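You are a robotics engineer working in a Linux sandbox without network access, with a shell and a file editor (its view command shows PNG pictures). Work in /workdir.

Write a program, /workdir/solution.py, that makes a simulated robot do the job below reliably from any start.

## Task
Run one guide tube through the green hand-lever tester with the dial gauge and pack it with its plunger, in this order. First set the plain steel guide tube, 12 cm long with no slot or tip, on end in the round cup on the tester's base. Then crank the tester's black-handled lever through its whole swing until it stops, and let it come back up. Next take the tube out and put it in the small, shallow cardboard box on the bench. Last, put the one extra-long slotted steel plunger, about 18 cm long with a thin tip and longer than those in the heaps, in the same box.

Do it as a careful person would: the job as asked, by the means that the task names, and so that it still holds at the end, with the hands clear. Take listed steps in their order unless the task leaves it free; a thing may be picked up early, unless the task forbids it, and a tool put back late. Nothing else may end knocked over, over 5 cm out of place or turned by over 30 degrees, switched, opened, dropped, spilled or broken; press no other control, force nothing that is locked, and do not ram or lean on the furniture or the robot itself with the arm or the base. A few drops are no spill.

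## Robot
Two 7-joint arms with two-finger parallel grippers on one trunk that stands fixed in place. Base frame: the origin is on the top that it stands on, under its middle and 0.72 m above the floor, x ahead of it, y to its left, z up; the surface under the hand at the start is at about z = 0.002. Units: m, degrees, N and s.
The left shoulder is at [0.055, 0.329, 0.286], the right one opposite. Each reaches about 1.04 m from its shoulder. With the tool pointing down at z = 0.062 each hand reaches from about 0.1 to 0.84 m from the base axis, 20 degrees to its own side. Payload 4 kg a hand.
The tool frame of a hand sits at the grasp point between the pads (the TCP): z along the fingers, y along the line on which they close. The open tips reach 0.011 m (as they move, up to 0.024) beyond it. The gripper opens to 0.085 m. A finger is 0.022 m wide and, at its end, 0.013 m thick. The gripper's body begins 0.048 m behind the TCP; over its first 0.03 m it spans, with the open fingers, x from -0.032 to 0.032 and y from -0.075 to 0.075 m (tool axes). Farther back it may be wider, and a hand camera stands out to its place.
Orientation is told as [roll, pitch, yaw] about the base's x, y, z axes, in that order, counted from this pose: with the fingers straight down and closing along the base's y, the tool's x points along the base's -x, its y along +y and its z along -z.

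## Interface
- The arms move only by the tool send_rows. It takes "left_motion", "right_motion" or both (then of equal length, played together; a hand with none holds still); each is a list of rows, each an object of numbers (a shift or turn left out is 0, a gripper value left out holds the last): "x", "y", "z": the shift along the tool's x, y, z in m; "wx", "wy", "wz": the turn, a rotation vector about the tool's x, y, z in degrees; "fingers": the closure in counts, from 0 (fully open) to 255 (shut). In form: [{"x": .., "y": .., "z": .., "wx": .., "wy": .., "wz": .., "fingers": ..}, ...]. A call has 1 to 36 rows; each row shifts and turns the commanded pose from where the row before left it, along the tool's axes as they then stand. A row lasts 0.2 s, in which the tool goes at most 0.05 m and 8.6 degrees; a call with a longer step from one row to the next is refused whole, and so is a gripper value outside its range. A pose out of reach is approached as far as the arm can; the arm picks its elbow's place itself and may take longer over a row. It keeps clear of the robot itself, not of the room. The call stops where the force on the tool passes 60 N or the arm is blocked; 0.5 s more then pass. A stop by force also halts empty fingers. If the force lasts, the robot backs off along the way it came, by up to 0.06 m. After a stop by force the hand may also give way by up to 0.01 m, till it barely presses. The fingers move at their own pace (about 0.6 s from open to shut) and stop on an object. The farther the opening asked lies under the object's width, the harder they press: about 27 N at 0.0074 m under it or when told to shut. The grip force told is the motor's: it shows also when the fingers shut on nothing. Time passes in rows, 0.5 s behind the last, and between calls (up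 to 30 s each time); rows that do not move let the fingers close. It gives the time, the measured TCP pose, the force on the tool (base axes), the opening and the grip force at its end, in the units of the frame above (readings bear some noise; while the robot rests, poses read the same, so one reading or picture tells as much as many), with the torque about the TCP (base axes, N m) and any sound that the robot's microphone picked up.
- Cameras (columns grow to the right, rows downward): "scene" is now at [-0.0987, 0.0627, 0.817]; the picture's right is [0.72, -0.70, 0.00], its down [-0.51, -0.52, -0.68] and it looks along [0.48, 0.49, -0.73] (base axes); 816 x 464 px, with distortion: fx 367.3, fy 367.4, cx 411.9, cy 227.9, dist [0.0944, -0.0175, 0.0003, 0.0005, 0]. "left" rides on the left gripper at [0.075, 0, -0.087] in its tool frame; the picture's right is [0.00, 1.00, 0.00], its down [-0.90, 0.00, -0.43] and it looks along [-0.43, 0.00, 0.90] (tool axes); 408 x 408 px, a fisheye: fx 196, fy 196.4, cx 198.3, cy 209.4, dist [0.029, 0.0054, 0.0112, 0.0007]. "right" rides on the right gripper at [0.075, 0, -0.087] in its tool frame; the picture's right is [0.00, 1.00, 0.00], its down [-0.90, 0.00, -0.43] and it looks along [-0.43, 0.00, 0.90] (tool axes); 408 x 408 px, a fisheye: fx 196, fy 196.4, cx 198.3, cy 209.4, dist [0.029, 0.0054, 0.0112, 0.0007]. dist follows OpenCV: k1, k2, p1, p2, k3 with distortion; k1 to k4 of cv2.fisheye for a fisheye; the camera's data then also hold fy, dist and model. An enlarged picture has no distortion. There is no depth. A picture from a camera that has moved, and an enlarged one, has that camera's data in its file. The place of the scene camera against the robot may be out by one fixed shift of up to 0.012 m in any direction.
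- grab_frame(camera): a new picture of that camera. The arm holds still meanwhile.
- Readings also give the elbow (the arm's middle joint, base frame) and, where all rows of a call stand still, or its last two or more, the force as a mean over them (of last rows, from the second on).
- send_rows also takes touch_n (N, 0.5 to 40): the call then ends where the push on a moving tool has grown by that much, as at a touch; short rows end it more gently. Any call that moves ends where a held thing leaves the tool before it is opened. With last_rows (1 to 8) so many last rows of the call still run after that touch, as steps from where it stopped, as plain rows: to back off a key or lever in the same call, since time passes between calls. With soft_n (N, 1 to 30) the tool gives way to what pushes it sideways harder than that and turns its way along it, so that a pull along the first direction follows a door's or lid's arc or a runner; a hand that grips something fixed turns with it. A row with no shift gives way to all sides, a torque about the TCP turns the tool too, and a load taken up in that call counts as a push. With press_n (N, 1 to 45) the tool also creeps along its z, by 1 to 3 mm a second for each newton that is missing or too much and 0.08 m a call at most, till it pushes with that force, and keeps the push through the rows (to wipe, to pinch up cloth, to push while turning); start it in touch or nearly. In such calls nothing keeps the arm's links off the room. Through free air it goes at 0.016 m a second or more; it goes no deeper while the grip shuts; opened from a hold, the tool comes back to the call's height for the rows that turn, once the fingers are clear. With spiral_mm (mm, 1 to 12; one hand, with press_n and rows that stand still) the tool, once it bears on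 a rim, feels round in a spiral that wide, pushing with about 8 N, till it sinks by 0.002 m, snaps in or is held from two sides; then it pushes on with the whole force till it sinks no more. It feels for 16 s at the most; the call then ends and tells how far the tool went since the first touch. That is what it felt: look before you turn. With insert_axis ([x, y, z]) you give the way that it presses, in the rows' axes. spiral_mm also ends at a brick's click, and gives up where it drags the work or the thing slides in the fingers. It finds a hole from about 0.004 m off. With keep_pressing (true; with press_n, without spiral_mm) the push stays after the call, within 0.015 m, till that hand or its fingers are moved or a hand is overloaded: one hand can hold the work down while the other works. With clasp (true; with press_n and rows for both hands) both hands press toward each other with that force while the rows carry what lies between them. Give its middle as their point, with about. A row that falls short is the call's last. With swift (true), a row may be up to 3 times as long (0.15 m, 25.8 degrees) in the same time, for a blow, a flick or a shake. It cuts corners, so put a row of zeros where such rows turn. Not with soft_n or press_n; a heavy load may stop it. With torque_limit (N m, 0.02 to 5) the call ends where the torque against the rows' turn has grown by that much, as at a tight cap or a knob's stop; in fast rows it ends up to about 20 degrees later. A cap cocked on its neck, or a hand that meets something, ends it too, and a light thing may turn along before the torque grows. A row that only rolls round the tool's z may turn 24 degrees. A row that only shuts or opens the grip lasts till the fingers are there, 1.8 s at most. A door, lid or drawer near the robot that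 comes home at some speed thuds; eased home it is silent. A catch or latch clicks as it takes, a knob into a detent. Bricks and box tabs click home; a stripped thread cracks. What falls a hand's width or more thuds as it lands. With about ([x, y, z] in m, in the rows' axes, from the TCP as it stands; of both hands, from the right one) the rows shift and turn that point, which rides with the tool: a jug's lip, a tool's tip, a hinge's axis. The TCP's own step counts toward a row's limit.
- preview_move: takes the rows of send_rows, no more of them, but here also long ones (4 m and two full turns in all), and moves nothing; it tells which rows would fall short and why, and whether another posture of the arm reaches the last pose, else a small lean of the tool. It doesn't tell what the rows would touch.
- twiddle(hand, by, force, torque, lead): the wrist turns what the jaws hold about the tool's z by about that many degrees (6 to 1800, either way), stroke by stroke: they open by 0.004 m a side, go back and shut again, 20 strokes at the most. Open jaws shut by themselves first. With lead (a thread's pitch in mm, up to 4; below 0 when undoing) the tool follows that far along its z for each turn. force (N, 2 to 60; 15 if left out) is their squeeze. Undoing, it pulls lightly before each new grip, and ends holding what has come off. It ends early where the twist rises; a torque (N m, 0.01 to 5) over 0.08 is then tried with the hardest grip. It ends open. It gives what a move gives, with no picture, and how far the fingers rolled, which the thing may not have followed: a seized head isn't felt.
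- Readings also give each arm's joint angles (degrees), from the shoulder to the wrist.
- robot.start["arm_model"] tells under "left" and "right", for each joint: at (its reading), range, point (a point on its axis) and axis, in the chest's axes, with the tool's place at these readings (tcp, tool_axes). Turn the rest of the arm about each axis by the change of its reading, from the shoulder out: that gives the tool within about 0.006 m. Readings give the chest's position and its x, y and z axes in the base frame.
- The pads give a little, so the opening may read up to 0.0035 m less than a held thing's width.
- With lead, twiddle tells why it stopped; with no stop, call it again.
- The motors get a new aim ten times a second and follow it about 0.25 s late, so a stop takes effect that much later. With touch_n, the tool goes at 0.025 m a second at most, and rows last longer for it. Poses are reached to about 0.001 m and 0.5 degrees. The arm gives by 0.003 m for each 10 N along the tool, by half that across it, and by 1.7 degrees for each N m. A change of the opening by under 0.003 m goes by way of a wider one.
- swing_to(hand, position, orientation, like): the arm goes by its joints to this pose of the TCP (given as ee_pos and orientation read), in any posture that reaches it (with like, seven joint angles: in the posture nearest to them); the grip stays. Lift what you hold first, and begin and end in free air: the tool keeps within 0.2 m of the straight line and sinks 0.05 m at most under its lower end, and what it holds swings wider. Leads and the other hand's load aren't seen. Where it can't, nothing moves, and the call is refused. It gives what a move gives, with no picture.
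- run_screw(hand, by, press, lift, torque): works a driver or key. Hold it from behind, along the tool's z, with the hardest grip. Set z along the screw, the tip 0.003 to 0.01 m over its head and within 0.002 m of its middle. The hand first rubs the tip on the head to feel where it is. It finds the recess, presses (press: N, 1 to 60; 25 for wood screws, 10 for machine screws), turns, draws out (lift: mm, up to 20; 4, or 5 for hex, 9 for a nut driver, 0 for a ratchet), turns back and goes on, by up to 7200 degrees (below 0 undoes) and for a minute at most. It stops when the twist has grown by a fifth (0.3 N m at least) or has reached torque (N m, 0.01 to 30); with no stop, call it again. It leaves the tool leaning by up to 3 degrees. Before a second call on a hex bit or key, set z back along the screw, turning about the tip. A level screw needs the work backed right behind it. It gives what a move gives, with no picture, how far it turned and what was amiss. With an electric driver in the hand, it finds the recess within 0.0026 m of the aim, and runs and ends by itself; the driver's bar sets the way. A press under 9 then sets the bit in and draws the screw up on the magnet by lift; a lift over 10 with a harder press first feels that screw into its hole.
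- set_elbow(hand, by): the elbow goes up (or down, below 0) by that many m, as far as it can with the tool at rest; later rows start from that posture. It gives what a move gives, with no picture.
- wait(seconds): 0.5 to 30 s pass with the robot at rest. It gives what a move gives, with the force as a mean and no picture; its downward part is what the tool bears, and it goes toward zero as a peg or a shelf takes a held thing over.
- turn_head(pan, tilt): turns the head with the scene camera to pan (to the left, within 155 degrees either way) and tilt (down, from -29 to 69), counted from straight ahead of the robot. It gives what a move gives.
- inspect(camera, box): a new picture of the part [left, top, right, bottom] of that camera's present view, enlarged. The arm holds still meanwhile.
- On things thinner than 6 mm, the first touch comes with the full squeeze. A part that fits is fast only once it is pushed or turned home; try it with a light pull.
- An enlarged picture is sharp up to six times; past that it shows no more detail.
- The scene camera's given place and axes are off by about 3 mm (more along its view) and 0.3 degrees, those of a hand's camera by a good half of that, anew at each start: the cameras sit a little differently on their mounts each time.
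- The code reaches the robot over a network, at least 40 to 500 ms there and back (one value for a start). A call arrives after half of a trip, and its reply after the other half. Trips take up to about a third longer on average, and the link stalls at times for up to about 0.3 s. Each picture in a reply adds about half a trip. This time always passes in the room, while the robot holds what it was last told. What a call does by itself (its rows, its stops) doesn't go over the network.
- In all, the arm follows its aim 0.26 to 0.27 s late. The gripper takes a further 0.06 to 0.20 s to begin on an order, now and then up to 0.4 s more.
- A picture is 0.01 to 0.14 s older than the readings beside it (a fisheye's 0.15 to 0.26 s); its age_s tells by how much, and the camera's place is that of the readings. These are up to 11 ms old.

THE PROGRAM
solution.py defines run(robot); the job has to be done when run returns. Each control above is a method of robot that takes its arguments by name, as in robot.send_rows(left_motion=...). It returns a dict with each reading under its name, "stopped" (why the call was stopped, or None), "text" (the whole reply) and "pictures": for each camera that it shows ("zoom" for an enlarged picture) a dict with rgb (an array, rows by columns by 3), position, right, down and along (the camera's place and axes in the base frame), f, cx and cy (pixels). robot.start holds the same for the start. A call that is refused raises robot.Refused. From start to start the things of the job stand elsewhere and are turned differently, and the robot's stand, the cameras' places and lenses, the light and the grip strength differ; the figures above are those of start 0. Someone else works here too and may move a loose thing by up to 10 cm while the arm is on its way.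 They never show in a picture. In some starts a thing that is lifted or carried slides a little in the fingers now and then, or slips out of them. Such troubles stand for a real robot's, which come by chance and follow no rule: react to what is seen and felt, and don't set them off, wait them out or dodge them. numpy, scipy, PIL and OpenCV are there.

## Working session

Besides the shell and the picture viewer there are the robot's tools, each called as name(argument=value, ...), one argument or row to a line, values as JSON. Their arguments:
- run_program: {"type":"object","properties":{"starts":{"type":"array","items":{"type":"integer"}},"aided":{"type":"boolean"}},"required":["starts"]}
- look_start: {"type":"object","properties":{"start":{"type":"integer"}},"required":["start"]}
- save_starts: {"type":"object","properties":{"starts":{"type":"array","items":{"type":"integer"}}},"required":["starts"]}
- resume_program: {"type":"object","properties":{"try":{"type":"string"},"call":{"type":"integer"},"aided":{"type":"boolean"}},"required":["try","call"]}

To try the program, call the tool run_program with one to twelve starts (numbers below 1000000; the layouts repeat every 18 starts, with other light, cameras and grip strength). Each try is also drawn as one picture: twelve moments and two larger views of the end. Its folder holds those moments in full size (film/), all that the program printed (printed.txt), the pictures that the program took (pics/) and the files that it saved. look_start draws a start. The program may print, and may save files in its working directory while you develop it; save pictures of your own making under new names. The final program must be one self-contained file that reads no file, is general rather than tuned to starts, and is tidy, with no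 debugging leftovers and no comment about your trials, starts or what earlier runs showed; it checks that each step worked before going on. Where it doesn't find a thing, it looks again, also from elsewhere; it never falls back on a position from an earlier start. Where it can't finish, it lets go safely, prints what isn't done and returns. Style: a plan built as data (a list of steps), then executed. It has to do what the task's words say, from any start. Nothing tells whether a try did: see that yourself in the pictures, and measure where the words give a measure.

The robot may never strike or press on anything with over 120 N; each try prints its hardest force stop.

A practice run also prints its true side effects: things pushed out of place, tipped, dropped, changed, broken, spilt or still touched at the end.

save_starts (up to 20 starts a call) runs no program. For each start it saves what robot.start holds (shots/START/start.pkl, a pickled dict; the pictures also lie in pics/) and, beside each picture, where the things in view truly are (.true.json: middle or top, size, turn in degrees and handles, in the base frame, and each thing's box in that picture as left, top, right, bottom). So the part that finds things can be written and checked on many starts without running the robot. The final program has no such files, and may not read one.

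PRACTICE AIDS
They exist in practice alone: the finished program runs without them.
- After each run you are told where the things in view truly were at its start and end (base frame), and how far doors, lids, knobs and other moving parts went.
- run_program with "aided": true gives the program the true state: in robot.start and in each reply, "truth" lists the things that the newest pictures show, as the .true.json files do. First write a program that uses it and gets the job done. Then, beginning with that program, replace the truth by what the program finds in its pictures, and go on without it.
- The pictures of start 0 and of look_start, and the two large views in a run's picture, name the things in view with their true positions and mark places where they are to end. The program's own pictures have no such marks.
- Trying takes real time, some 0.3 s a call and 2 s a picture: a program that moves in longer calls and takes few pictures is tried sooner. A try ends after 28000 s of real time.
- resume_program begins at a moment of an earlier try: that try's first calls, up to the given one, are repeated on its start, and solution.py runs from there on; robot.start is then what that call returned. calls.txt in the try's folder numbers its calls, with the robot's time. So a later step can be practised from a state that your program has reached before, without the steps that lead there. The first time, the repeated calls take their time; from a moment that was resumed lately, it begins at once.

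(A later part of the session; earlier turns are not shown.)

View /workdir/pics/sc0.png

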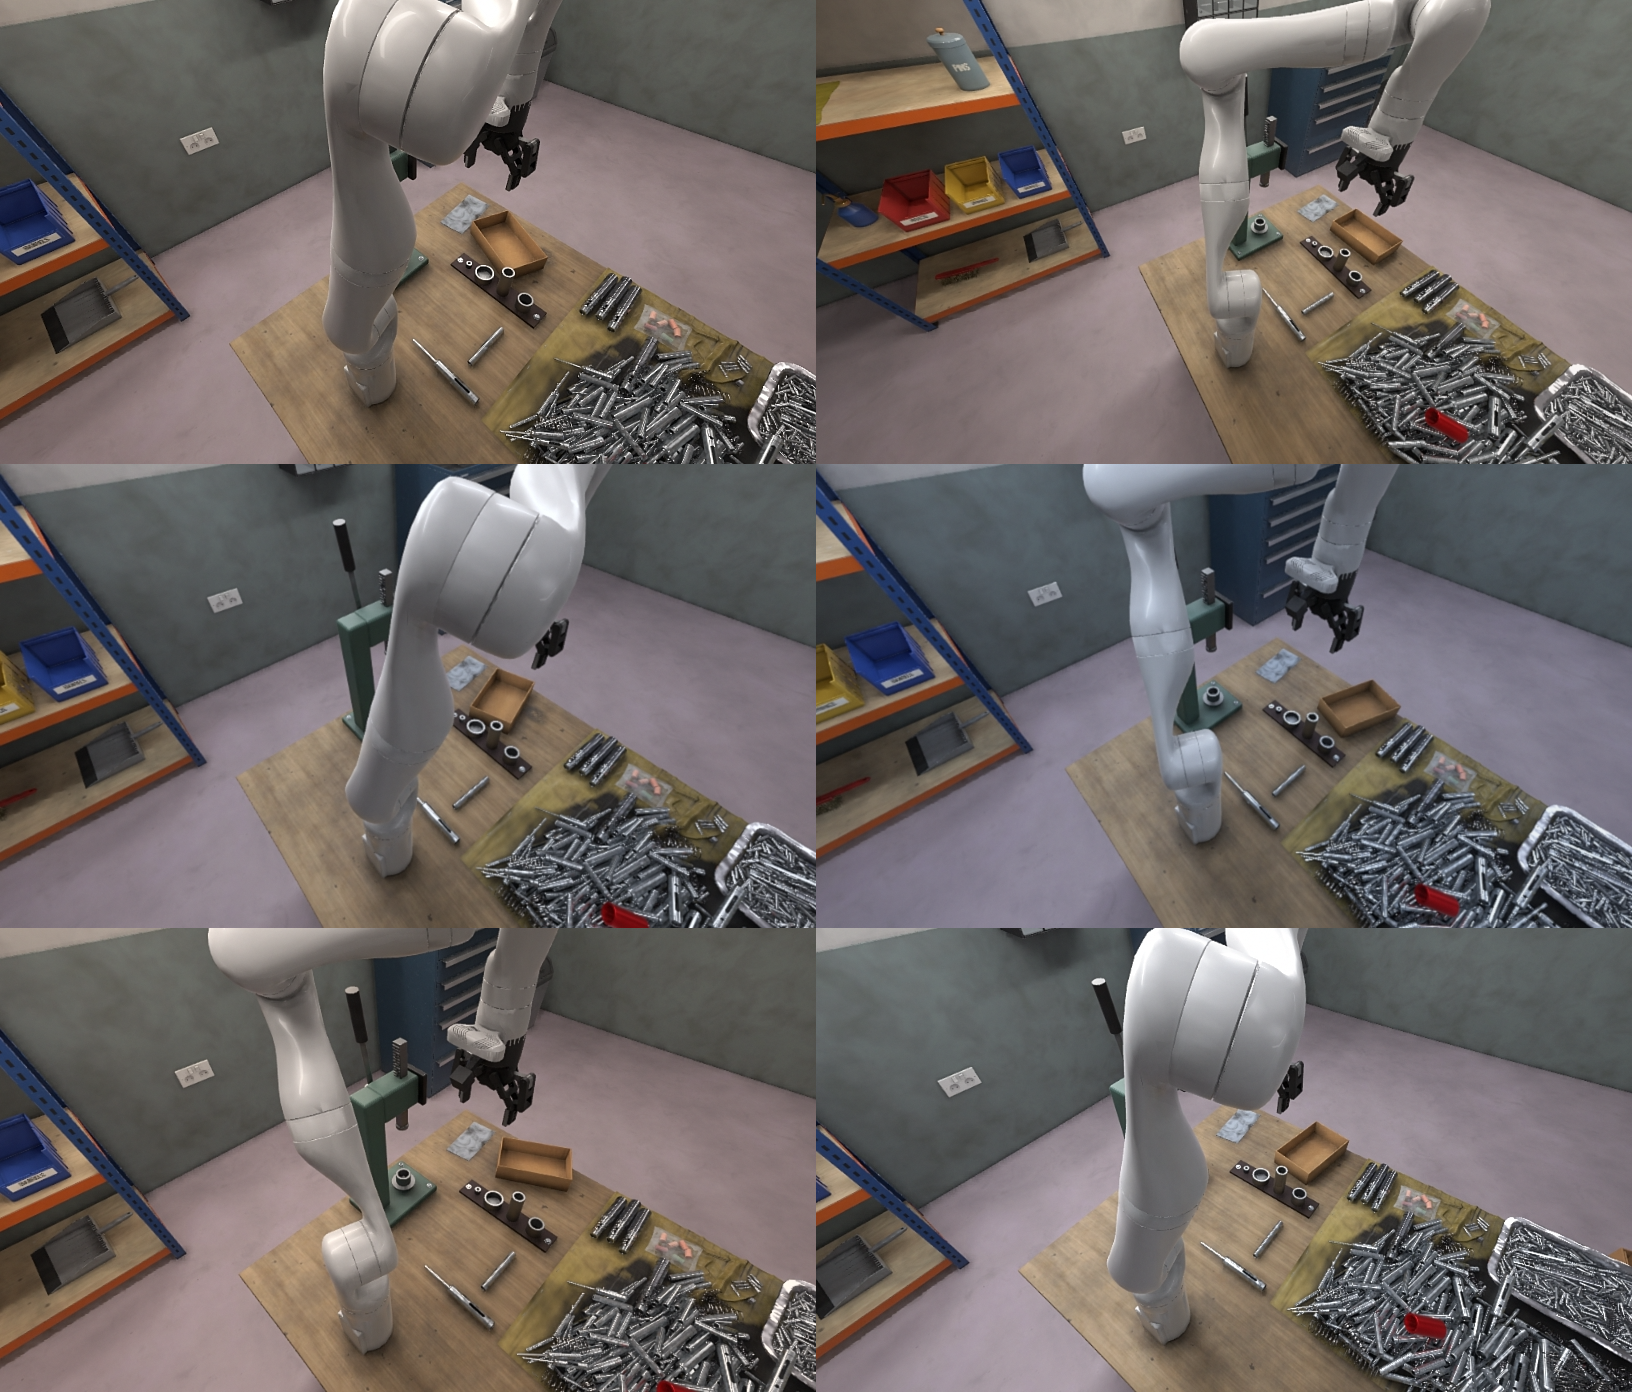

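View /workdir/pics/le0.png

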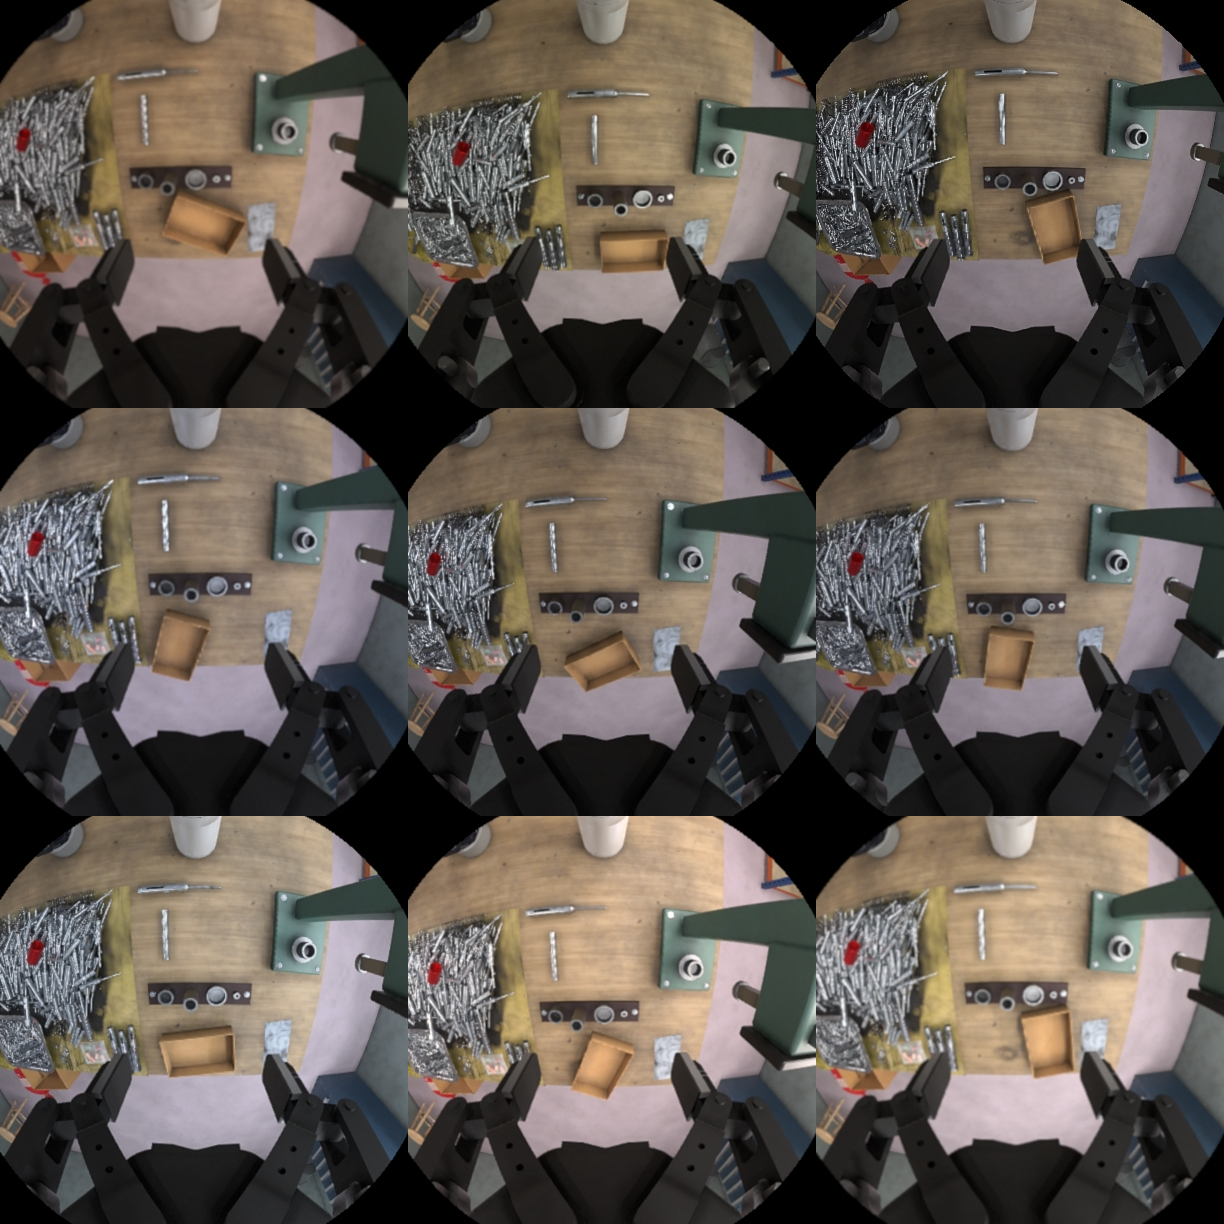

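```bash
cd /workdir; python3 -c "
import json
for i in range(18):
    t=json.load(open(f'shots/{i}/pics/000_scene.true.json'))['things']
    print(i,[x for x in t if x['name']=='tester lever'])
t=json.load(open(f'shots/2/pics/000_scene.true.json'))['things']
print([x for x in t if x['name'] in ('thin tube','wide chrome muzzle')])
"
```

```text
0 []
1 [{'name': 'tester lever', 'centre': [0.303, 0.677, 0.445], 'handles': [[0.298, 0.677, 0.499]], 'moves': 'turns', 'axis': [0.0, 1.0, 0.0], 'pivot': [0.315, 0.677, 0.329], 'now': -0.0, 'shut_open': [0.0, 80.0], 'box': [428, 73, 433, 147]}]
2 [{'name': 'tester lever', 'centre': [0.253, 0.677, 0.445], 'handles': [[0.248, 0.677, 0.499]], 'moves': 'turns', 'axis': [0.0, 1.0, 0.0], 'pivot': [0.265, 0.677, 0.329], 'now': -0.0, 'shut_open': [0.0, 80.0], 'box': [333, 55, 362, 146]}]
3 [{'name': 'tester lever', 'centre': [0.253, 0.627, 0.445], 'handles': [[0.248, 0.627, 0.499]], 'moves': 'turns', 'axis': [0.0, 1.0, 0.0], 'pivot': [0.265, 0.627, 0.329], 'now': -0.0, 'shut_open': [0.0, 80.0], 'box': [357, 77, 363, 105]}]
4 [{'name': 'tester lever', 'centre': [0.303, 0.577, 0.445], 'handles': [[0.298, 0.577, 0.499]], 'moves': 'turns', 'axis': [0.0, 1.0, 0.0], 'pivot': [0.315, 0.577, 0.329], 'now': -0.0, 'shut_open': [0.0, 80.0], 'box': [344, 58, 373, 159]}]
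5 [{'name': 'tester lever', 'centre': [0.303, 0.627, 0.445], 'handles': [[0.298, 0.627, 0.499]], 'moves': 'turns', 'axis': [0.0, 1.0, 0.0], 'pivot': [0.315, 0.627, 0.329], 'now': -0.0, 'shut_open': [0.0, 80.0], 'box': [275, 49, 308, 132]}]
6 [{'name': 'tester lever', 'centre': [0.253, 0.627, 0.445], 'handles': [[0.248, 0.627, 0.499]], 'moves': 'turns', 'axis': [0.0, 1.0, 0.0], 'pivot': [0.265, 0.627, 0.329], 'now': -0.0, 'shut_open': [0.0, 80.0], 'box': [319, 122, 347, 191]}]
7 []
8 [{'name': 'tester lever', 'centre': [0.253, 0.627, 0.445], 'handles': [[0.248, 0.627, 0.499]], 'moves': 'turns', 'axis': [0.0, 1.0, 0.0], 'pivot': [0.265, 0.627, 0.329], 'now': -0.0, 'shut_open': [0.0, 80.0], 'box': [204, 54, 255, 137]}]
9 [{'name': 'tester lever', 'centre': [0.303, 0.577, 0.445], 'handles': [[0.298, 0.577, 0.499]], 'moves': 'turns', 'axis': [0.0, 1.0, 0.0], 'pivot': [0.315, 0.577, 0.329], 'now': -0.0, 'shut_open': [0.0, 80.0], 'box': [355, 65, 380, 157]}]
10 [{'name': 'tester lever', 'centre': [0.303, 0.577, 0.445], 'handles': [[0.298, 0.577, 0.499]], 'moves': 'turns', 'axis': [0.0, 1.0, 0.0], 'pivot': [0.315, 0.577, 0.329], 'now': -0.0, 'shut_open': [0.0, 80.0], 'box': [289, 70, 297, 92]}]
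11 [{'name': 'tester lever', 'centre': [0.253, 0.627, 0.445], 'handles': [[0.248, 0.627, 0.499]], 'moves': 'turns', 'axis': [0.0, 1.0, 0.0], 'pivot': [0.265, 0.627, 0.329], 'now': -0.0, 'shut_open': [0.0, 80.0], 'box': [311, 132, 341, 199]}]
12 [{'name': 'tester lever', 'centre': [0.253, 0.627, 0.445], 'handles': [[0.248, 0.627, 0.499]], 'moves': 'turns', 'axis': [0.0, 1.0, 0.0], 'pivot': [0.265, 0.627, 0.329], 'now': -0.0, 'shut_open': [0.0, 80.0], 'box': [340, 60, 368, 143]}]
13 [{'name': 'tester lever', 'centre': [0.303, 0.627, 0.445], 'handles': [[0.298, 0.627, 0.499]], 'moves': 'turns', 'axis': [0.0, 1.0, 0.0], 'pivot': [0.315, 0.627, 0.329], 'now': -0.0, 'shut_open': [0.0, 80.0], 'box': [193, 105, 213, 142]}]
14 [{'name': 'tester lever', 'centre': [0.253, 0.677, 0.445], 'handles': [[0.248, 0.677, 0.499]], 'moves': 'turns', 'axis': [0.0, 1.0, 0.0], 'pivot': [0.265, 0.677, 0.329], 'now': -0.0, 'shut_open': [0.0, 80.0], 'box': [380, 78, 398, 155]}]
15 [{'name': 'tester lever', 'centre': [0.303, 0.627, 0.445], 'handles': [[0.298, 0.627, 0.499]], 'moves': 'turns', 'axis': [0.0, 1.0, 0.0], 'pivot': [0.315, 0.627, 0.329], 'now': -0.0, 'shut_open': [0.0, 80.0], 'box': [365, 72, 388, 163]}]
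16 []
17 [{'name': 'tester lever', 'centre': [0.253, 0.627, 0.445], 'handles': [[0.248, 0.627, 0.499]], 'moves': 'turns', 'axis': [0.0, 1.0, 0.0], 'pivot': [0.265, 0.627, 0.329], 'now': -0.0, 'shut_open': [0.0, 80.0], 'box': [291, 93, 305, 135]}]
[{'name': 'wide chrome muzzle', 'centre': [0.359, -0.512, 0.053], 'size': [0.03, 0.03, 0.062], 'yaw': 156.0, 'tilt': 108, 'foot_top_z': [0.025, 0.08]}, {'name': 'thin tube', 'centre': [0.351, -0.281, 0.008], 'size': [0.012, 0.011, 0.068], 'yaw': 72.0, 'tilt': 90, 'foot_top_z': [0.0, 0.016]}]
```

```bash
cd /workdir; cat > solution.py <<'E'
import numpy as np
from scipy.spatial.transform import Rotation as Rot
R0=np.diag([-1.,1,-1])
def pose(r,h='left'):
    return np.array(r[h+'_ee_pos']), Rot.from_euler('xyz',r[h+'_orientation'],degrees=True).as_matrix()@R0
def go(robot,r,p,R,h='left',**kw):
    p0,Ra=pose(r,h)
    rv=Rot.from_matrix(Ra.T@R).as_rotvec()
    n=int(max(1,np.ceil(np.linalg.norm(p-p0)/0.035),np.ceil(np.degrees(np.linalg.norm(rv))/7)))
    rows=[];Rc=Ra
    for i in range(n):
        d=Rc.T@(p-p0)/n
        w=np.degrees(rv/n)
        rows.append(dict(x=d[0],y=d[1],z=d[2],wx=w[0],wy=w[1],wz=w[2]))
        Rc=Rc@Rot.from_rotvec(rv/n).as_matrix()
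    r=robot.send_rows(**{h+'_motion':rows},**kw)
    print(r['text']); print(r.keys(), r['pictures'].keys())
    return r
def E(r,p,y): return Rot.from_euler('xyz',[r,p,y],degrees=True).as_matrix()@R0
def run(robot):
    r=robot.start
    print(dir(robot))
    r=robot.turn_head(pan=55,tilt=40)
    print(r['text'])
    r=go(robot,r,np.array([0.40,0.30,0.30]),E(0,0,0))
    r=go(robot,r,np.array([0.40,0.30,0.30]),E(0,0,-90))
    r=go(robot,r,np.array([0.36,0.30,0.25]),E(0,45,-90))
    r=robot.grab_frame(camera='left'); print(r['text'])
    r=robot.inspect(camera='left',box=[100,50,300,250]); print(r['text']); print({a:(b if a!='rgb' else b.shape) for a,b in r['pictures']['zoom'].items()})
    r=robot.inspect(camera='scene',box=[250,50,550,350]); print({a:(b if a!='rgb' else b.shape) for a,b in r['pictures']['zoom'].items()})
    r=robot.wait(seconds=0.5)
    r=go(robot,r,np.array([0.36,0.30,0.25]),E(0,80,-90))
    r=robot.grab_frame(camera='left')
    r=robot.grab_frame(camera='scene')
    print(robot.preview_move(left_motion=[dict(z=0.3),dict(z=0.5)]))
E
```

```text
(no output)
```

run_program(
  starts=[1],
  aided=true,
)

```text
start 1: the program ran to its end; ended at 10 s after 12 calls; force stops 0; side effects: tester lever was not taken as far as it goes; picture: runs/002_start1/film.png
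truly, at the start (base frame, m): guide tube middle [0.341, 0.31, 0.007], turned 90.0 degrees; tester's cup top [0.36, 0.635, 0.039], turned 90.0 degrees; tester lever middle [0.303, 0.677, 0.445], turned to -0.0 degrees (shut 0.0, open 80.0); pack box top [0.654, 0.417, 0.004], turned -88.0 degrees; long plunger middle [0.23, 0.343, 0.01], turned -90.0 degrees; tester ram middle [0.36, 0.635, 0.334], slid to -0.0 (shut 0.0, open 0.06); slotted plunger middle [0.393, -0.326, 0.019], turned 73.0 degrees; slotted plunger middle [0.391, -0.233, 0.029], turned -85.0 degrees; slotted plunger middle [0.409, -0.445, 0.04], turned 60.0 degrees; slotted plunger middle [0.381, -0.373, 0.011], turned -55.0 degrees; small striker middle [0.454, -0.275, 0.025], turned -49.0 degrees; wide chrome muzzle middle [0.409, -0.512, 0.053], turned 156.0 degrees; slotted plunger middle [0.298, -0.303, 0.011], turned 135.0 degrees; small striker middle [0.299, -0.369, 0.008], turned -94.0 degrees; small striker middle [0.519, -0.372, 0.042], turned -109.0 degrees; slotted plunger middle [0.346, -0.274, 0.011], turned -19.0 degrees
truly, at the end (base frame, m): guide tube middle [0.341, 0.31, 0.007], turned 90.0 degrees; tester's cup top [0.36, 0.635, 0.039], turned 90.0 degrees; tester lever middle [0.303, 0.677, 0.445], turned to -0.0 degrees (shut 0.0, open 80.0); pack box top [0.654, 0.417, 0.004], turned -88.0 degrees; long plunger middle [0.23, 0.343, 0.01], turned -90.0 degrees; slotted plunger middle [0.312, 0.146, 0.013], turned 81.0 degrees; slotted plunger middle [0.46, 0.097, 0.026], turned 80.0 degrees; slotted plunger middle [0.455, 0.108, 0.011], turned 73.0 degrees; tester ram middle [0.36, 0.635, 0.334], slid to 0.0 (shut 0.0, open 0.06); small striker middle [0.273, 0.136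, 0.008], turned -121.0 degrees; slotted plunger middle [0.426, 0.093, 0.011], turned 83.0 degrees; slotted plunger middle [0.315, 0.076, 0.02], turned 82.0 degrees; slotted plunger middle [0.32, 0.092, 0.011], turned -97.0 degrees; punch plunger middle [0.604, 0.203, 0.014], slid to -0.0 (shut 0.0, open 0.018); slotted plunger middle [0.393, -0.326, 0.019], turned 73.0 degrees; slotted plunger middle [0.464, 0.025, 0.027], turned -111.0 degrees
truly, parts that move: tester lever turns from 0 (shut) to 80 (open) degrees: -0 at the start, -0 to -0 on the way, -0 at the end; tester ram slides from 0 (shut) to 60 (open) mm: -0 at the start, -0 to -0 on the way, 0 at the end; punch plunger slides from 0 (shut) to 18 (open) mm: -0 at the start, -0 to -0 on the way, -0 at the end
 tool's z of", 'chest position', 'chest axes', 'head pan, tilt', 'truth', 'pictures']) dict_keys([])
{'stopped': None, 'text': 'every row is in reach', 'every row is in reach': '', 'truth': [{'name': 'guide tube', 'centre': [0.341, 0.31, 0.007], 'size': [0.014, 0.014, 0.118], 'yaw': 90.0, 'tilt': 90, 'foot_top_z': [-0.002, 0.016]}, {'name': "tester's cup", 'top': [0.36, 0.635, 0.039], 'size': [0.028, 0.028], 'yaw': 90.0}, {'name': 'tester lever', 'centre': [0.303, 0.677, 0.445], 'handles': [[0.298, 0.677, 0.499]], 'moves': 'turns', 'axis': [0.0, 1.0, 0.0], 'pivot': [0.315, 0.677, 0.329], 'now': -0.0, 'shut_open': [0.0, 80.0]}, {'name': 'pack box', 'top': [0.654, 0.417, 0.004], 'size': [0.184, 0.114], 'yaw': -88.0}, {'name': 'long plunger', 'centre': [0.23, 0.343, 0.01], 'size': [0.02, 0.02, 0.185], 'yaw': -90.0, 'tilt': 90, 'foot_top_z': [0.0, 0.02]}, {'name': 'slotted plunger', 'centre': [0.312, 0.146, 0.013], 'size': [0.018, 0.018, 0.155], 'yaw': 81.0, 'tilt': 96, 'foot_top_z': [-0.007, 0.032]}, {'name':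 'slotted plunger', 'centre': [0.46, 0.097, 0.026], 'size': [0.018, 0.018, 0.155], 'yaw': 80.0, 'tilt': 88, 'foot_top_z': [0.011, 0.042]}, {'name': 'slotted plunger', 'centre': [0.455, 0.108, 0.011], 'size': [0.018, 0.018, 0.155], 'yaw': 73.0, 'tilt': 90, 'foot_top_z': [-0.001, 0.023]}, {'name': 'tester ram', 'centre': [0.36, 0.635, 0.334], 'moves': 'slides', 'axis': [0.0, 0.0, -1.0], 'now': 0.0, 'shut_open': [0.0, 0.06]}, {'name': 'small striker', 'centre': [0.273, 0.136, 0.008], 'size': [0.012, 0.011, 0.112], 'yaw': -121.0, 'tilt': 90, 'foot_top_z': [0.002, 0.014]}, {'name': 'slotted plunger', 'centre': [0.426, 0.093, 0.011], 'size': [0.018, 0.018, 0.155], 'yaw': 83.0, 'tilt': 90, 'foot_top_z': [0.0, 0.023]}, {'name': 'slotted plunger', 'centre': [0.315, 0.076, 0.02], 'size': [0.018, 0.018, 0.155], 'yaw': 82.0, 'tilt': 92, 'foot_top_z': [0.005, 0.035]}, {'name': 'slotted plunger', 'centre': [0.32, 0.092, 0.011], 'size': [0.018, 0.018, 0.155], 'yaw': -97.0, 'tilt': 90, 'foot_top_z': [-0.001, 0.023]}, {'name': 'punch plunger', 'centre': [0.604, 0.203, 0.014], 'moves': 'slides', 'axis': [1.0, -0.02, 0.0], 'now': -0.0, 'shut_open': [0.0, 0.018]}, {'name': 'slotted plunger', 'centre': [0.393, -0.326, 0.019], 'size': [0.018, 0.018, 0.155], 'yaw': 73.0, 'tilt': 84, 'foot_top_z': [-0.001, 0.039]}, {'name': 'slotted plunger', 'centre': [0.464, 0.025, 0.027], 'size': [0.018, 0.018, 0.155], 'yaw': -111.0, 'tilt': 88, 'foot_top_z': [0.015, 0.04]}], 'pictures': {}}
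```

```bash
cd /workdir; ls -R runs/002_start1; cat runs/002_start1/calls.txt | cut -c1-300; cut -c1-700 runs/002_start1/printed.txt | head -150
```

```text
runs/002_start1:
calls.txt
film
film.png
pics
printed.txt
solution.py

runs/002_start1/film:
00_0s.png
01_0s.png
02_6s.png
03_6s.png
04_6s.png
05_6s.png
06_9s.png
07_9s.png
08_9s.png
09_9s.png
10_10s.png
11_10s.png

runs/002_start1/pics:
000_left.json
000_left.png
000_right.json
000_right.png
000_scene.json
000_scene.png
006_left.json
006_left.png
007_zoom.json
007_zoom.png
008_zoom.json
008_zoom.png
011_left.json
011_left.png
012_scene.json
012_scene.png
1 1.2 s turn_head
2 2.5 s send_rows
3 5.5 s send_rows
4 6.5 s send_rows
5 6.6 s grab_frame
6 6.7 s inspect
7 7.0 s inspect
8 8.2 s wait
9 9.1 s send_rows
10 9.2 s grab_frame
11 9.3 s grab_frame
12 9.5 s preview_move
['Refused', '__class__', '__delattr__', '__dict__', '__dir__', '__doc__', '__eq__', '__firstlineno__', '__format__', '__ge__', '__getattr__', '__getattribute__', '__getstate__', '__gt__', '__hash__', '__init__', '__init_subclass__', '__le__', '__lt__', '__module__', '__ne__', '__new__', '__reduce__', '__reduce_ex__', '__repr__', '__setattr__', '__sizeof__', '__static_attributes__', '__str__', '__subclasshook__', '__weakref__', '_answer', '_n', 'start']
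time_s: 1.2
left_ee_pos: [0.3735, 0.3355, 0.3906]
left_orientation: [0.0, 0.0, 0.0]
left_ft_force: [-0.5, 0.0, -0.6]
left_torque: [0.01, 0.01, -0.01]
left_grip_width: 0.085
left_grip_force: 0.1
left_joint angles: [-64.1, 34.6, -109.8, 89.9, 33.0, 101.2, 137.7]
left_elbow: [0.1507, 0.5471, 0.6348]
right_ee_pos: [0.3738, -0.3354, 0.3901]
right_orientation: [0.0, 0.0, 0.0]
right_ft_force: [0.6, 0.4, -0.3]
right_torque: [-0.01, -0.01, 0.01]
right_grip_width: 0.0853
right_grip_force: 0.1
right_joint angles: [114.3, -39.3, 62.2, 92.8, 35.4, 104.9, 131.7]
right_elbow: [0.1769, -0.5668, 0.614]
chest position: [-0.0, 0.0001, 0.2858]
chest axes: [[1.0, 0.0, 0.0], [0.0, 1.0, 0.0], [0.0, 0.0, 1.0]]
head pan, tilt: [55.0, 40.0]
time_s: 2.5
left_ee_pos: [0.4033, 0.2988, 0.2993]
left_orientation: [0.1, 0.2, 0.0]
left_ft_force: [0.1, -0.3, 1.2]
left_torque: [-0.06, -0.01, 0.02]
left_grip_width: 0.085
left_grip_force: 0.0
left_joint angles: [-52.7, 38.1, -97.9, 99.8, 37.7, 87.4, 130.5]
left_elbow: [0.203, 0.5414, 0.6216]
right_ee_pos: [0.3737, -0.3354, 0.3901]
right_orientation: [0.0, -0.1, -0.1]
right_ft_force: [0.6, -1.2, -0.3]
right_torque: [-0.04, -0.01, 0.02]
right_grip_width: 0.0853
right_grip_force: 0.0
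right_joint angles: [114.3, -39.2, 62.2, 92.8, 35.5, 104.9, 131.7]
right_elbow: [0.1769, -0.5668, 0.614]
left joints allow a turn about the tool's z of: [70.0, -340.0]
chest position: [-0.0, 0.0001, 0.2858]
chest axes: [[1.0, 0.0, 0.0], [0.0, 1.0, 0.0], [0.0, 0.0, 1.0]]
head pan, tilt: [55.0, 40.0]
dict_keys(['stopped', 'text', 'time_s', 'left_ee_pos', 'left_orientation', 'left_ft_force', 'left_torque', 'left_grip_width', 'left_grip_force', 'left_joint angles', 'left_elbow', 'right_ee_pos', 'right_orientation', 'right_ft_force', 'right_torque', 'right_grip_width', 'right_grip_force', 'right_joint angles', 'right_elbow', "left joints allow a turn about the tool's z of", 'chest position', 'chest axes', 'head pan, tilt', 'truth', 'pictures']) dict_keys([])
time_s: 5.5
left_ee_pos: [0.3968, 0.3009, 0.3003]
left_orientation: [0.2, 0.0, -76.0]
left_ft_force: [0.4, -0.2, -0.2]
left_torque: [0.0, 0.0, -0.02]
left_grip_width: 0.085
left_grip_force: 0.1
left_joint angles: [-37.4, 66.1, -126.9, 101.3, 55.6, 117.3, 175.4]
left_elbow: [0.354, 0.5744, 0.4609]
left hand out of reach, approached as far as the arm can: row 12 (row 12: joint 6, 7 at its end (1 is at the shoulder); short by 0.001 m and 7.0 degrees)
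right_ee_pos: [0.3738, -0.3354, 0.3901]
right_orientation: [0.0, 0.0, -0.1]
right_ft_force: [-0.1, 0.5, 0.2]
right_torque: [0.02, -0.03, -0.02]
right_grip_width: 0.0853
right_grip_force: 0.0
right_joint angles: [114.3, -39.3, 62.2, 92.8, 35.4, 104.9, 131.7]
right_elbow: [0.1769, -0.5668, 0.614]
left joints allow a turn about the tool's z of: [0.0, -360.0]
the left upper arm leant on something, up to 6 N
chest position: [-0.0, 0.0001, 0.2858]
chest axes: [[1.0, 0.0, 0.0], [0.0, 1.0, 0.0], [0.0, 0.0, 1.0]]
head pan, tilt: [55.0, 40.0]
dict_keys(['stopped', 'text', 'time_s', 'left_ee_pos', 'left_orientation', 'left_ft_force', 'left_torque', 'left_grip_width', 'left_grip_force', 'left_joint angles', 'left_elbow', 'left hand out of reach, approached as far as the arm can', 'right_ee_pos', 'right_orientation', 'right_ft_force', 'right_torque', 'right_grip_width', 'right_grip_force', 'right_joint angles', 'right_elbow', "left joints allow a turn about the tool's z of", 'the left upper arm leant on something, up to 6 N', 'chest position', 'chest axes', 'head pan, tilt', 'truth', 'pictures']) dict_keys([])
time_s: 6.5
left_ee_pos: [0.3891, 0.2997, 0.2916]
left_orientation: [1.2, 6.2, -77.6]
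left_ft_force: [-0.9, 1.0, -0.4]
left_torque: [0.0, 0.01, 0.0]
left_grip_width: 0.085
left_grip_force: 0.0
left_joint angles: [-34.8, 63.2, -122.1, 102.8, 54.9, 117.5, 175.2]
left_elbow: [0.3593, 0.5554, 0.4807]
left hand out of reach, approached as far as the arm can: row 2 (row 2: joint 6, 7 at its end (1 is at the shoulder); short by 0.007 m and 7.0 degrees)
right_ee_pos: [0.3737, -0.3355, 0.3901]
right_orientation: [0.0, -0.1, -0.1]
right_ft_force: [0.7, 0.5, 0.1]
right_torque: [0.01, -0.01, 0.0]
right_grip_width: 0.0853
right_grip_force: 0.0
right_joint angles: [114.3, -39.3, 62.2, 92.8, 35.4, 104.9, 131.7]
right_elbow: [0.1769, -0.5668, 0.614]
left joints allow a turn about the tool's z of: [0.0, -360.0]
chest position: [-0.0, 0.0001, 0.2858]
chest axes: [[1.0, 0.0, 0.0], [0.0, 1.0, 0.0], [0.0, 0.0, 1.0]]
head pan, tilt: [55.0, 40.0]
dict_keys(['stopped', 'text', 'time_s', 'left_ee_pos', 'left_orientation', 'left_ft_force', 'left_torque', 'left_grip_width', 'left_grip_force', 'left_joint angles', 'left_elbow', 'left hand out of reach, approached as far as the arm can', 'right_ee_pos', 'right_orientation', 'right_ft_force', 'right_torque', 'right_grip_width', 'right_grip_force', 'right_joint angles', 'right_elbow', "left joints allow a turn about the tool's z of", 'chest position', 'chest axes', 'head pan, tilt', 'truth', 'pictures']) dict_keys([])
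taken
1.47 times; it has an f, cx and cy of its own
{'position': array([0.373 , 0.3631, 0.385 ]), 'right': array([0.9771, 0.2117, 0.0202]), 'down': array([ 0.1932, -0.9234,  0.3315]), 'along': array([ 0.0888, -0.3201, -0.9432]), 'f': 288.8, 'cx': 199.6, 'cy': 333.6, 'age_s': 0.235, 'rgb': (408, 408, 3)}
{'position': array([-0.1059,  0.0772,  0.8284]), 'right': array([ 0.8189, -0.5739,  0.    ]), 'down': array([-0.369 , -0.5265, -0.7659]), 'along': array([ 0.4396,  0.6272, -0.6429]), 'f': 458.6, 'cx': 425.6, 'cy': 270.5, 'age_s': 0.035, 'rgb': (459, 816, 3)}
time_s: 9.1
left_ee_pos: [0.3854, 0.2995, 0.2865]
left_orientation: [1.9, 12.8, -78.3]
left_ft_force: [0.0, 0.4, -0.3]
left_torque: [0.04, 0.02, -0.02]
left_grip_width: 0.085
left_grip_force: 0.1
left_joint angles: [-31.8, 59.5, -115.9, 103.1, 54.1, 117.4, 175.5]
left_elbow: [0.3605, 0.531, 0.5022]
left hand out of reach, approached as far as the arm can: row 2 (row 2: joint 6, 7 at its end (1 is at the shoulder); short by 0.003 m and 7.0 degrees)
right_ee_pos: [0.3738, -0.3353, 0.3901]
right_orientation: [0.0, 0.0, 0.0]
right_ft_force: [-0.7, 0.3, 0.1]
right_torque: [-0.02, -0.02, 0.01]
right_grip_width: 0.0853
right_grip_force: 0.1
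right_joint angles: [114.4, -39.3, 62.2, 92.7, 35.4, 104.9, 131.7]
right_elbow: [0.1769, -0.5668, 0.614]
left joints allow a turn about the tool's z of: [0.0, -360.0]
chest position: [-0.0, 0.0001, 0.2858]
chest axes: [[1.0, 0.0, 0.0], [0.0, 1.0, 0.0], [0.0, 0.0, 1.0]]
head pan, tilt: [55.0, 40.0]
dict_keys(['stopped', 'text', 'time_s', 'left_ee_pos', 'left_orientation', 'left_ft_force', 'left_torque', 'left_grip_width', 'left_grip_force', 'left_joint angles', 'left_elbow', 'left hand out of reach, approached as far as the arm can', 'right_ee_pos', 'right_orientation', 'right_ft_force', 'right_torque', 'right_grip_width', 'right_grip_force', 'right_joint angles', 'right_elbow', "left joints allow a turn about the tool's z of", 'chest position', 'chest axes', 'head pan, tilt', 'truth', 'pictures']) dict_keys([])
{'stopped': None, 'text': 'every row is in reach', 'every row is in reach': '', 'truth': [{'name': 'guide tube', 'centre': [0.341, 0.31, 0.007], 'size': [0.014, 0.014, 0.118], 'yaw': 90.0, 'tilt': 90, 'foot_top_z': [-0.002, 0.016]}, {'name': "tester's cup", 'top': [0.36, 0.635, 0.039], 'size': [0.028, 0.028], 'yaw': 90.0}, {'name': 'tester lever', 'centre': [0.303, 0.677, 0.445], 'handles': [[0.298, 0.677, 0.499]], 'moves': 'turns', 'axis': [0.0, 1.0, 0.0], 'pivot': [0.315, 0.677, 0.329], 'now': -0.0, 'shut_open': [0.0, 80.0]}, {'name': 'pack box', 'top': [0.654, 0.417, 0.004], 'size': [0.184, 0.114], 'yaw': -88.0}, {'name': 'long plunger', 'centre': [0.23, 0.343, 0.01], 'size': [0.02, 0.02,
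```

View /workdir/runs/002_start1/film.png

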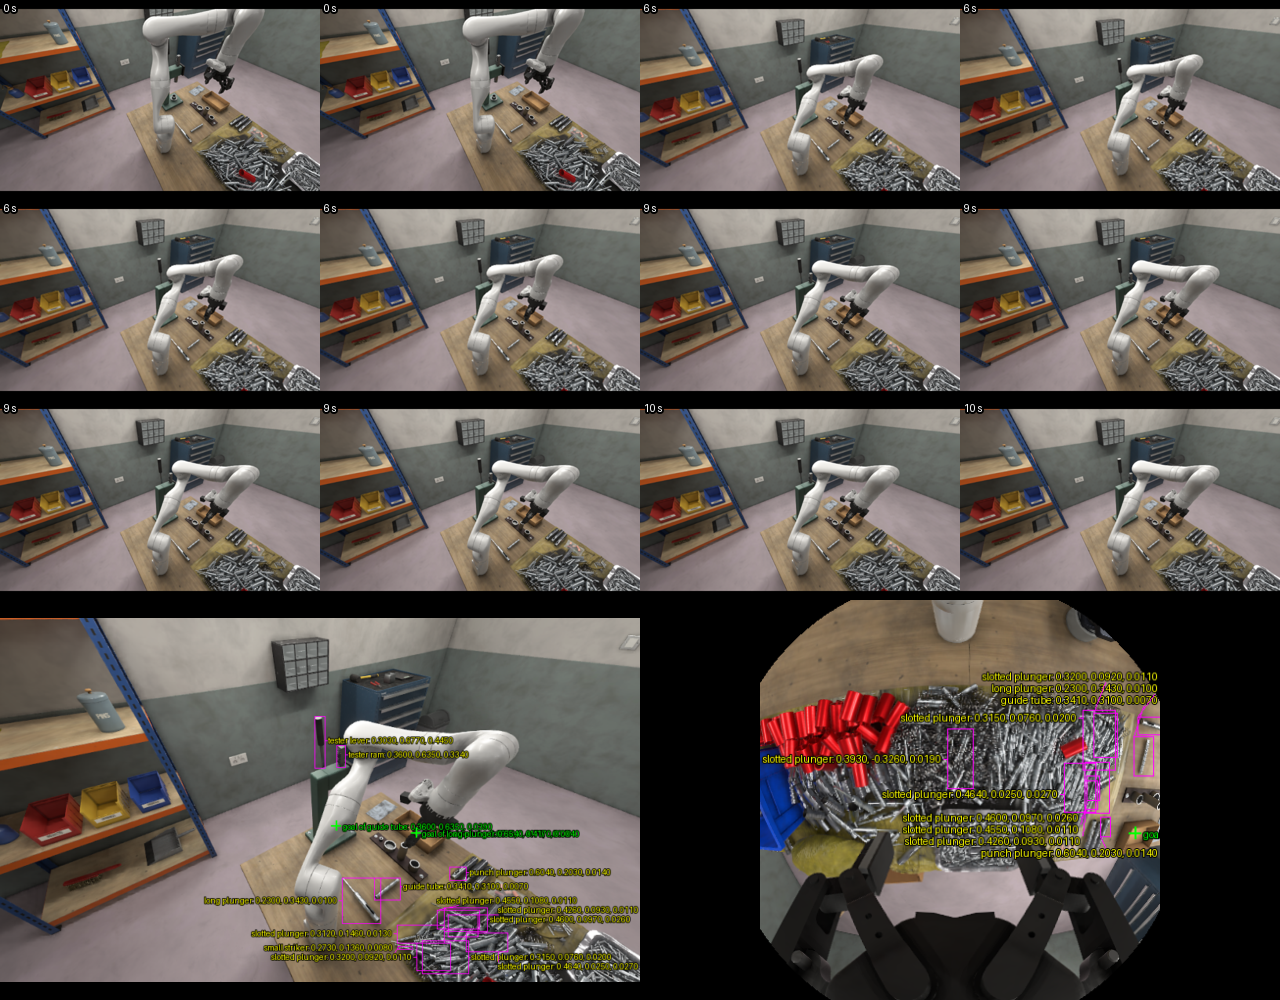

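```bash
cd /workdir; python3 -c "
import pickle,numpy as np
for i in range(18):
    s=pickle.load(open(f'shots/{i}/start.pkl','rb'))
    p=s['pictures']['left']
    print(i,s['left_joint angles'],s['left_elbow'],s['right_joint angles'], p['f'],p['cx'],p['cy'],p['position'],p['along'])
"
cat > kin.py <<'E'
import numpy as np
from scipy.spatial.transform import Rotation as Rot
R0=np.diag([-1.,1,-1])
def E(r,p,y): return Rot.from_euler('xyz',[r,p,y],degrees=True).as_matrix()@R0
def rot(a,t):
    x,y,z=a; K=np.array([[0,-z,y],[z,0,-x],[-y,x,0]])
    return np.eye(3)+np.sin(t)*K+(1-np.cos(t))*K@K
class Arm:
    def __init__(s,start,hand='left'):
        m=start['arm_model'][hand]
        c=np.array(start['chest position']); A=np.array(start['chest axes']).T
        s.q0=np.radians(m['at']); s.lim=np.radians(m['range'])
        s.pt=np.array(m['point'])@A.T+c; ax=np.array(m['axis'])@A.T; s.ax=ax/np.linalg.norm(ax,axis=1)[:,None]
        s.tcp=A@np.array(m['tcp'])+c; s.R=Rot.from_matrix(A@np.array(m['tool_axes']).T).as_matrix()
    def fk(s,q):
        R=np.eye(3);t=np.zeros(3);P=np.zeros((7,3));A=np.zeros((7,3))
        for i in range(7):
            P[i]=R@s.pt[i]+t;A[i]=R@s.ax[i]
            Ri=rot(A[i],q[i]-s.q0[i]); R=Ri@R; t=Ri@(t-P[i])+P[i]
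        return R@s.tcp+t,R@s.R,P,A
    def jac(s,q):
        p,R,P,A=s.fk(q)
        return p,R,np.vstack([np.cross(A,p-P).T,A.T])
    def ik(s,q,p,R,it=60):
        q=q.copy()
        for k in range(it):
            pc,Rc,J=s.jac(q)
            e=np.r_[p-pc,Rot.from_matrix(R@Rc.T).as_rotvec()]
            if np.linalg.norm(e)<1e-4: return q,True
            d=J.T@np.linalg.solve(J@J.T+1e-4*np.eye(6),e)
            d*=min(1,0.3/np.abs(d).max())
            q=np.clip(q+d,s.lim[:,0],s.lim[:,1])
        return q,False
E
python3 -c "
from kin import *
import pickle
np.set_printoptions(precision=4,suppress=True)
for i in (0,1):
    s=pickle.load(open(f'shots/{i}/start.pkl','rb'));a=Arm(s)
    p,R,P,A=a.fk(np.zeros(7));print(p,R,P,A,sep='\n')
q=a.q0
for t in np.linspace(0,1,5)[1:]:
    q,ok=a.ik(q,a.tcp+t*(np.array([.4033,.2988,.2993])-a.tcp),E(0,0,0))
print(np.degrees(q),'vs [-52.7, 38.1, -97.9, 99.8, 37.7, 87.4, 130.5]')
print(a.fk(np.radians([-52.7, 38.1, -97.9, 99.8, 37.7, 87.4, 130.5]))[0], a.fk(np.radians([-31.8, 59.5, -115.9, 103.1, 54.1, 117.4, 175.5]))[0],'0.3854, 0.2995, 0.2865')
"
```

```text
0 [-106.0, -12.7, -85.4, 89.8, -12.8, 91.1, -159.5] [0.0754, 0.231, 0.6979] [114.3, -39.3, 62.2, 92.8, 35.4, 104.9, 131.7] 196.0 198.3 209.4 [0.2982 0.3352 0.4769] [ 4.335e-01  6.000e-04 -9.012e-01]
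1 [-64.1, 34.6, -109.8, 89.9, 33.0, 101.2, 137.7] [0.1507, 0.5471, 0.6348] [114.3, -39.3, 62.2, 92.8, 35.4, 104.9, 131.7] 196.0 198.3 209.4 [0.2981 0.3353 0.4764] [ 0.4301 -0.     -0.9028]
2 [-107.0, -15.8, -82.3, 89.9, -15.7, 92.2, -155.6] [0.0868, 0.2141, 0.6874] [114.3, -39.3, 62.2, 92.8, 35.4, 104.9, 131.7] 196.0 198.3 209.4 [0.2985 0.3353 0.4763] [ 4.320e-01  3.000e-04 -9.019e-01]
3 [-64.1, 34.6, -109.8, 89.9, 33.0, 101.2, 137.7] [0.1485, 0.5479, 0.6344] [114.3, -39.3, 62.2, 92.8, 35.4, 104.9, 131.7] 196.0 198.3 209.4 [0.2983 0.3352 0.4761] [ 0.4298  0.0018 -0.903 ]
4 [109.1, -33.3, 66.6, 92.8, 30.8, 100.1, 139.5] [0.1448, 0.5406, 0.6436] [114.3, -39.3, 62.2, 92.8, 35.4, 104.9, 131.7] 196.0 198.3 209.4 [0.2984 0.3353 0.4761] [ 4.312e-01  9.000e-04 -9.023e-01]
5 [-107.1, -16.9, -80.8, 89.9, -16.7, 92.7, -154.1] [0.0888, 0.2048, 0.6863] [114.3, -39.3, 62.2, 92.8, 35.4, 104.9, 131.7] 196.0 198.3 209.4 [0.2982 0.3357 0.4764] [ 0.4302 -0.0019 -0.9027]
6 [-107.1, -16.9, -80.8, 89.9, -16.7, 92.7, -154.1] [0.0878, 0.2032, 0.6864] [114.3, -39.3, 62.2, 92.8, 35.4, 104.9, 131.7] 196.0 198.3 209.4 [0.298  0.3356 0.4765] [ 0.4315 -0.0011 -0.9021]
7 [-107.0, -15.8, -82.3, 89.9, -15.7, 92.2, -155.6] [0.0869, 0.2113, 0.6894] [114.3, -39.3, 62.2, 92.8, 35.4, 104.9, 131.7] 196.0 198.3 209.4 [0.299  0.3352 0.4759] [ 4.301e-01 -4.000e-04 -9.028e-01]
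8 [-107.0, -15.8, -82.3, 89.9, -15.7, 92.2, -155.6] [0.0842, 0.2118, 0.6877] [114.3, -39.3, 62.2, 92.8, 35.4, 104.9, 131.7] 196.0 198.3 209.4 [0.2987 0.3353 0.4762] [ 4.303e-01 -1.000e-04 -9.027e-01]
9 [-64.1, 34.6, -109.8, 89.9, 33.0, 101.2, 137.7] [0.1524, 0.5468, 0.6367] [114.3, -39.3, 62.2, 92.8, 35.4, 104.9, 131.7] 196.0 198.3 209.4 [0.2987 0.3355 0.4761] [ 4.308e-01  7.000e-04 -9.025e-01]
10 [-107.1, -16.9, -80.8, 89.9, -16.7, 92.7, -154.1] [0.0845, 0.2023, 0.6886] [114.3, -39.3, 62.2, 92.8, 35.4, 104.9, 131.7] 196.0 198.3 209.4 [0.2984 0.3351 0.4766] [ 4.329e-01 -3.000e-04 -9.014e-01]
11 [-107.1, -16.9, -80.8, 89.9, -16.7, 92.7, -154.1] [0.0858, 0.2024, 0.6883] [114.3, -39.3, 62.2, 92.8, 35.4, 104.9, 131.7] 196.0 198.3 209.4 [0.2982 0.335  0.4766] [ 0.4311  0.0021 -0.9023]
12 [-107.1, -16.9, -80.8, 89.9, -16.7, 92.7, -154.1] [0.087, 0.2051, 0.6878] [114.3, -39.3, 62.2, 92.8, 35.4, 104.9, 131.7] 196.0 198.3 209.4 [0.2982 0.3351 0.4768] [ 0.432   0.001  -0.9019]
13 [-107.1, -16.9, -80.8, 89.9, -16.7, 92.7, -154.1] [0.0894, 0.2053, 0.6855] [114.3, -39.3, 62.2, 92.8, 35.4, 104.9, 131.7] 196.0 198.3 209.4 [0.2983 0.335  0.4767] [ 4.312e-01  3.000e-04 -9.023e-01]
14 [-106.0, -12.7, -85.4, 89.8, -12.8, 91.1, -159.5] [0.0756, 0.2321, 0.6943] [114.3, -39.3, 62.2, 92.8, 35.4, 104.9, 131.7] 196.0 198.3 209.4 [0.2986 0.3351 0.4765] [ 4.326e-01 -4.000e-04 -9.016e-01]
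15 [-74.9, 16.1, -93.4, 89.8, 16.1, 91.1, 161.7] [0.0774, 0.4417, 0.6915] [114.3, -39.3, 62.2, 92.8, 35.4, 104.9, 131.7] 196.0 198.3 209.4 [0.2981 0.3355 0.4767] [ 4.303e-01 -3.000e-04 -9.027e-01]
16 [109.1, -33.3, 66.6, 92.8, 30.8, 100.1, 139.5] [0.1398, 0.5401, 0.6415] [114.3, -39.3, 62.2, 92.8, 35.4, 104.9, 131.7] 196.0 198.3 209.4 [0.2984 0.335  0.4761] [ 4.306e-01 -8.000e-04 -9.026e-01]
17 [-106.0, -12.8, -85.4, 89.8, -12.8, 91.1, -159.5] [0.0766, 0.2316, 0.6935] [114.3, -39.3, 62.2, 92.8, 35.4, 104.9, 131.7] 196.0 198.3 209.4 [0.2981 0.3354 0.4764] [ 4.306e-01 -9.000e-04 -9.025e-01]
[0.0601 0.3286 1.3306]
[[-1.  0.  0.]
 [-0. -1.  0.]
 [ 0.  0.  1.]]
[[0.0602 0.3299 0.1576]
 [0.0602 0.3353 0.2859]
 [0.0602 0.3416 0.4963]
 [0.0601 0.3353 0.7067]
 [0.0601 0.3289 0.9151]
 [0.0601 0.3288 1.0211]
 [0.0601 0.3286 1.1886]]
[[ 0.      0.     -1.    ]
 [ 0.      1.      0.    ]
 [-0.      0.      1.    ]
 [ 0.0001  1.     -0.    ]
 [ 0.0001 -0.      1.    ]
 [ 0.      1.     -0.    ]
 [ 0.      0.      1.    ]]
[0.0602 0.3287 1.3306]
[[-1.     -0.0002  0.0001]
 [ 0.0002 -1.      0.0002]
 [ 0.0001  0.0002  1.    ]]
[[0.06   0.3301 0.1575]
 [0.06   0.3354 0.2858]
 [0.06   0.3418 0.4962]
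 [0.0599 0.3354 0.7066]
 [0.0599 0.329  0.9151]
 [0.06   0.3289 1.0211]
 [0.0601 0.3287 1.1885]]
[[ 0.      0.     -1.    ]
 [-0.0001  1.      0.    ]
 [ 0.      0.      1.    ]
 [ 0.      1.     -0.    ]
 [ 0.      0.0001  1.    ]
 [ 0.0002  1.     -0.0001]
 [ 0.0001  0.0002  1.    ]]
[-53.0504  37.8916 -97.8676  99.9455  37.5392  86.9325 130.7683] vs [-52.7, 38.1, -97.9, 99.8, 37.7, 87.4, 130.5]
[0.4029 0.2989 0.2994] [0.3852 0.2993 0.2866] 0.3854, 0.2995, 0.2865
```

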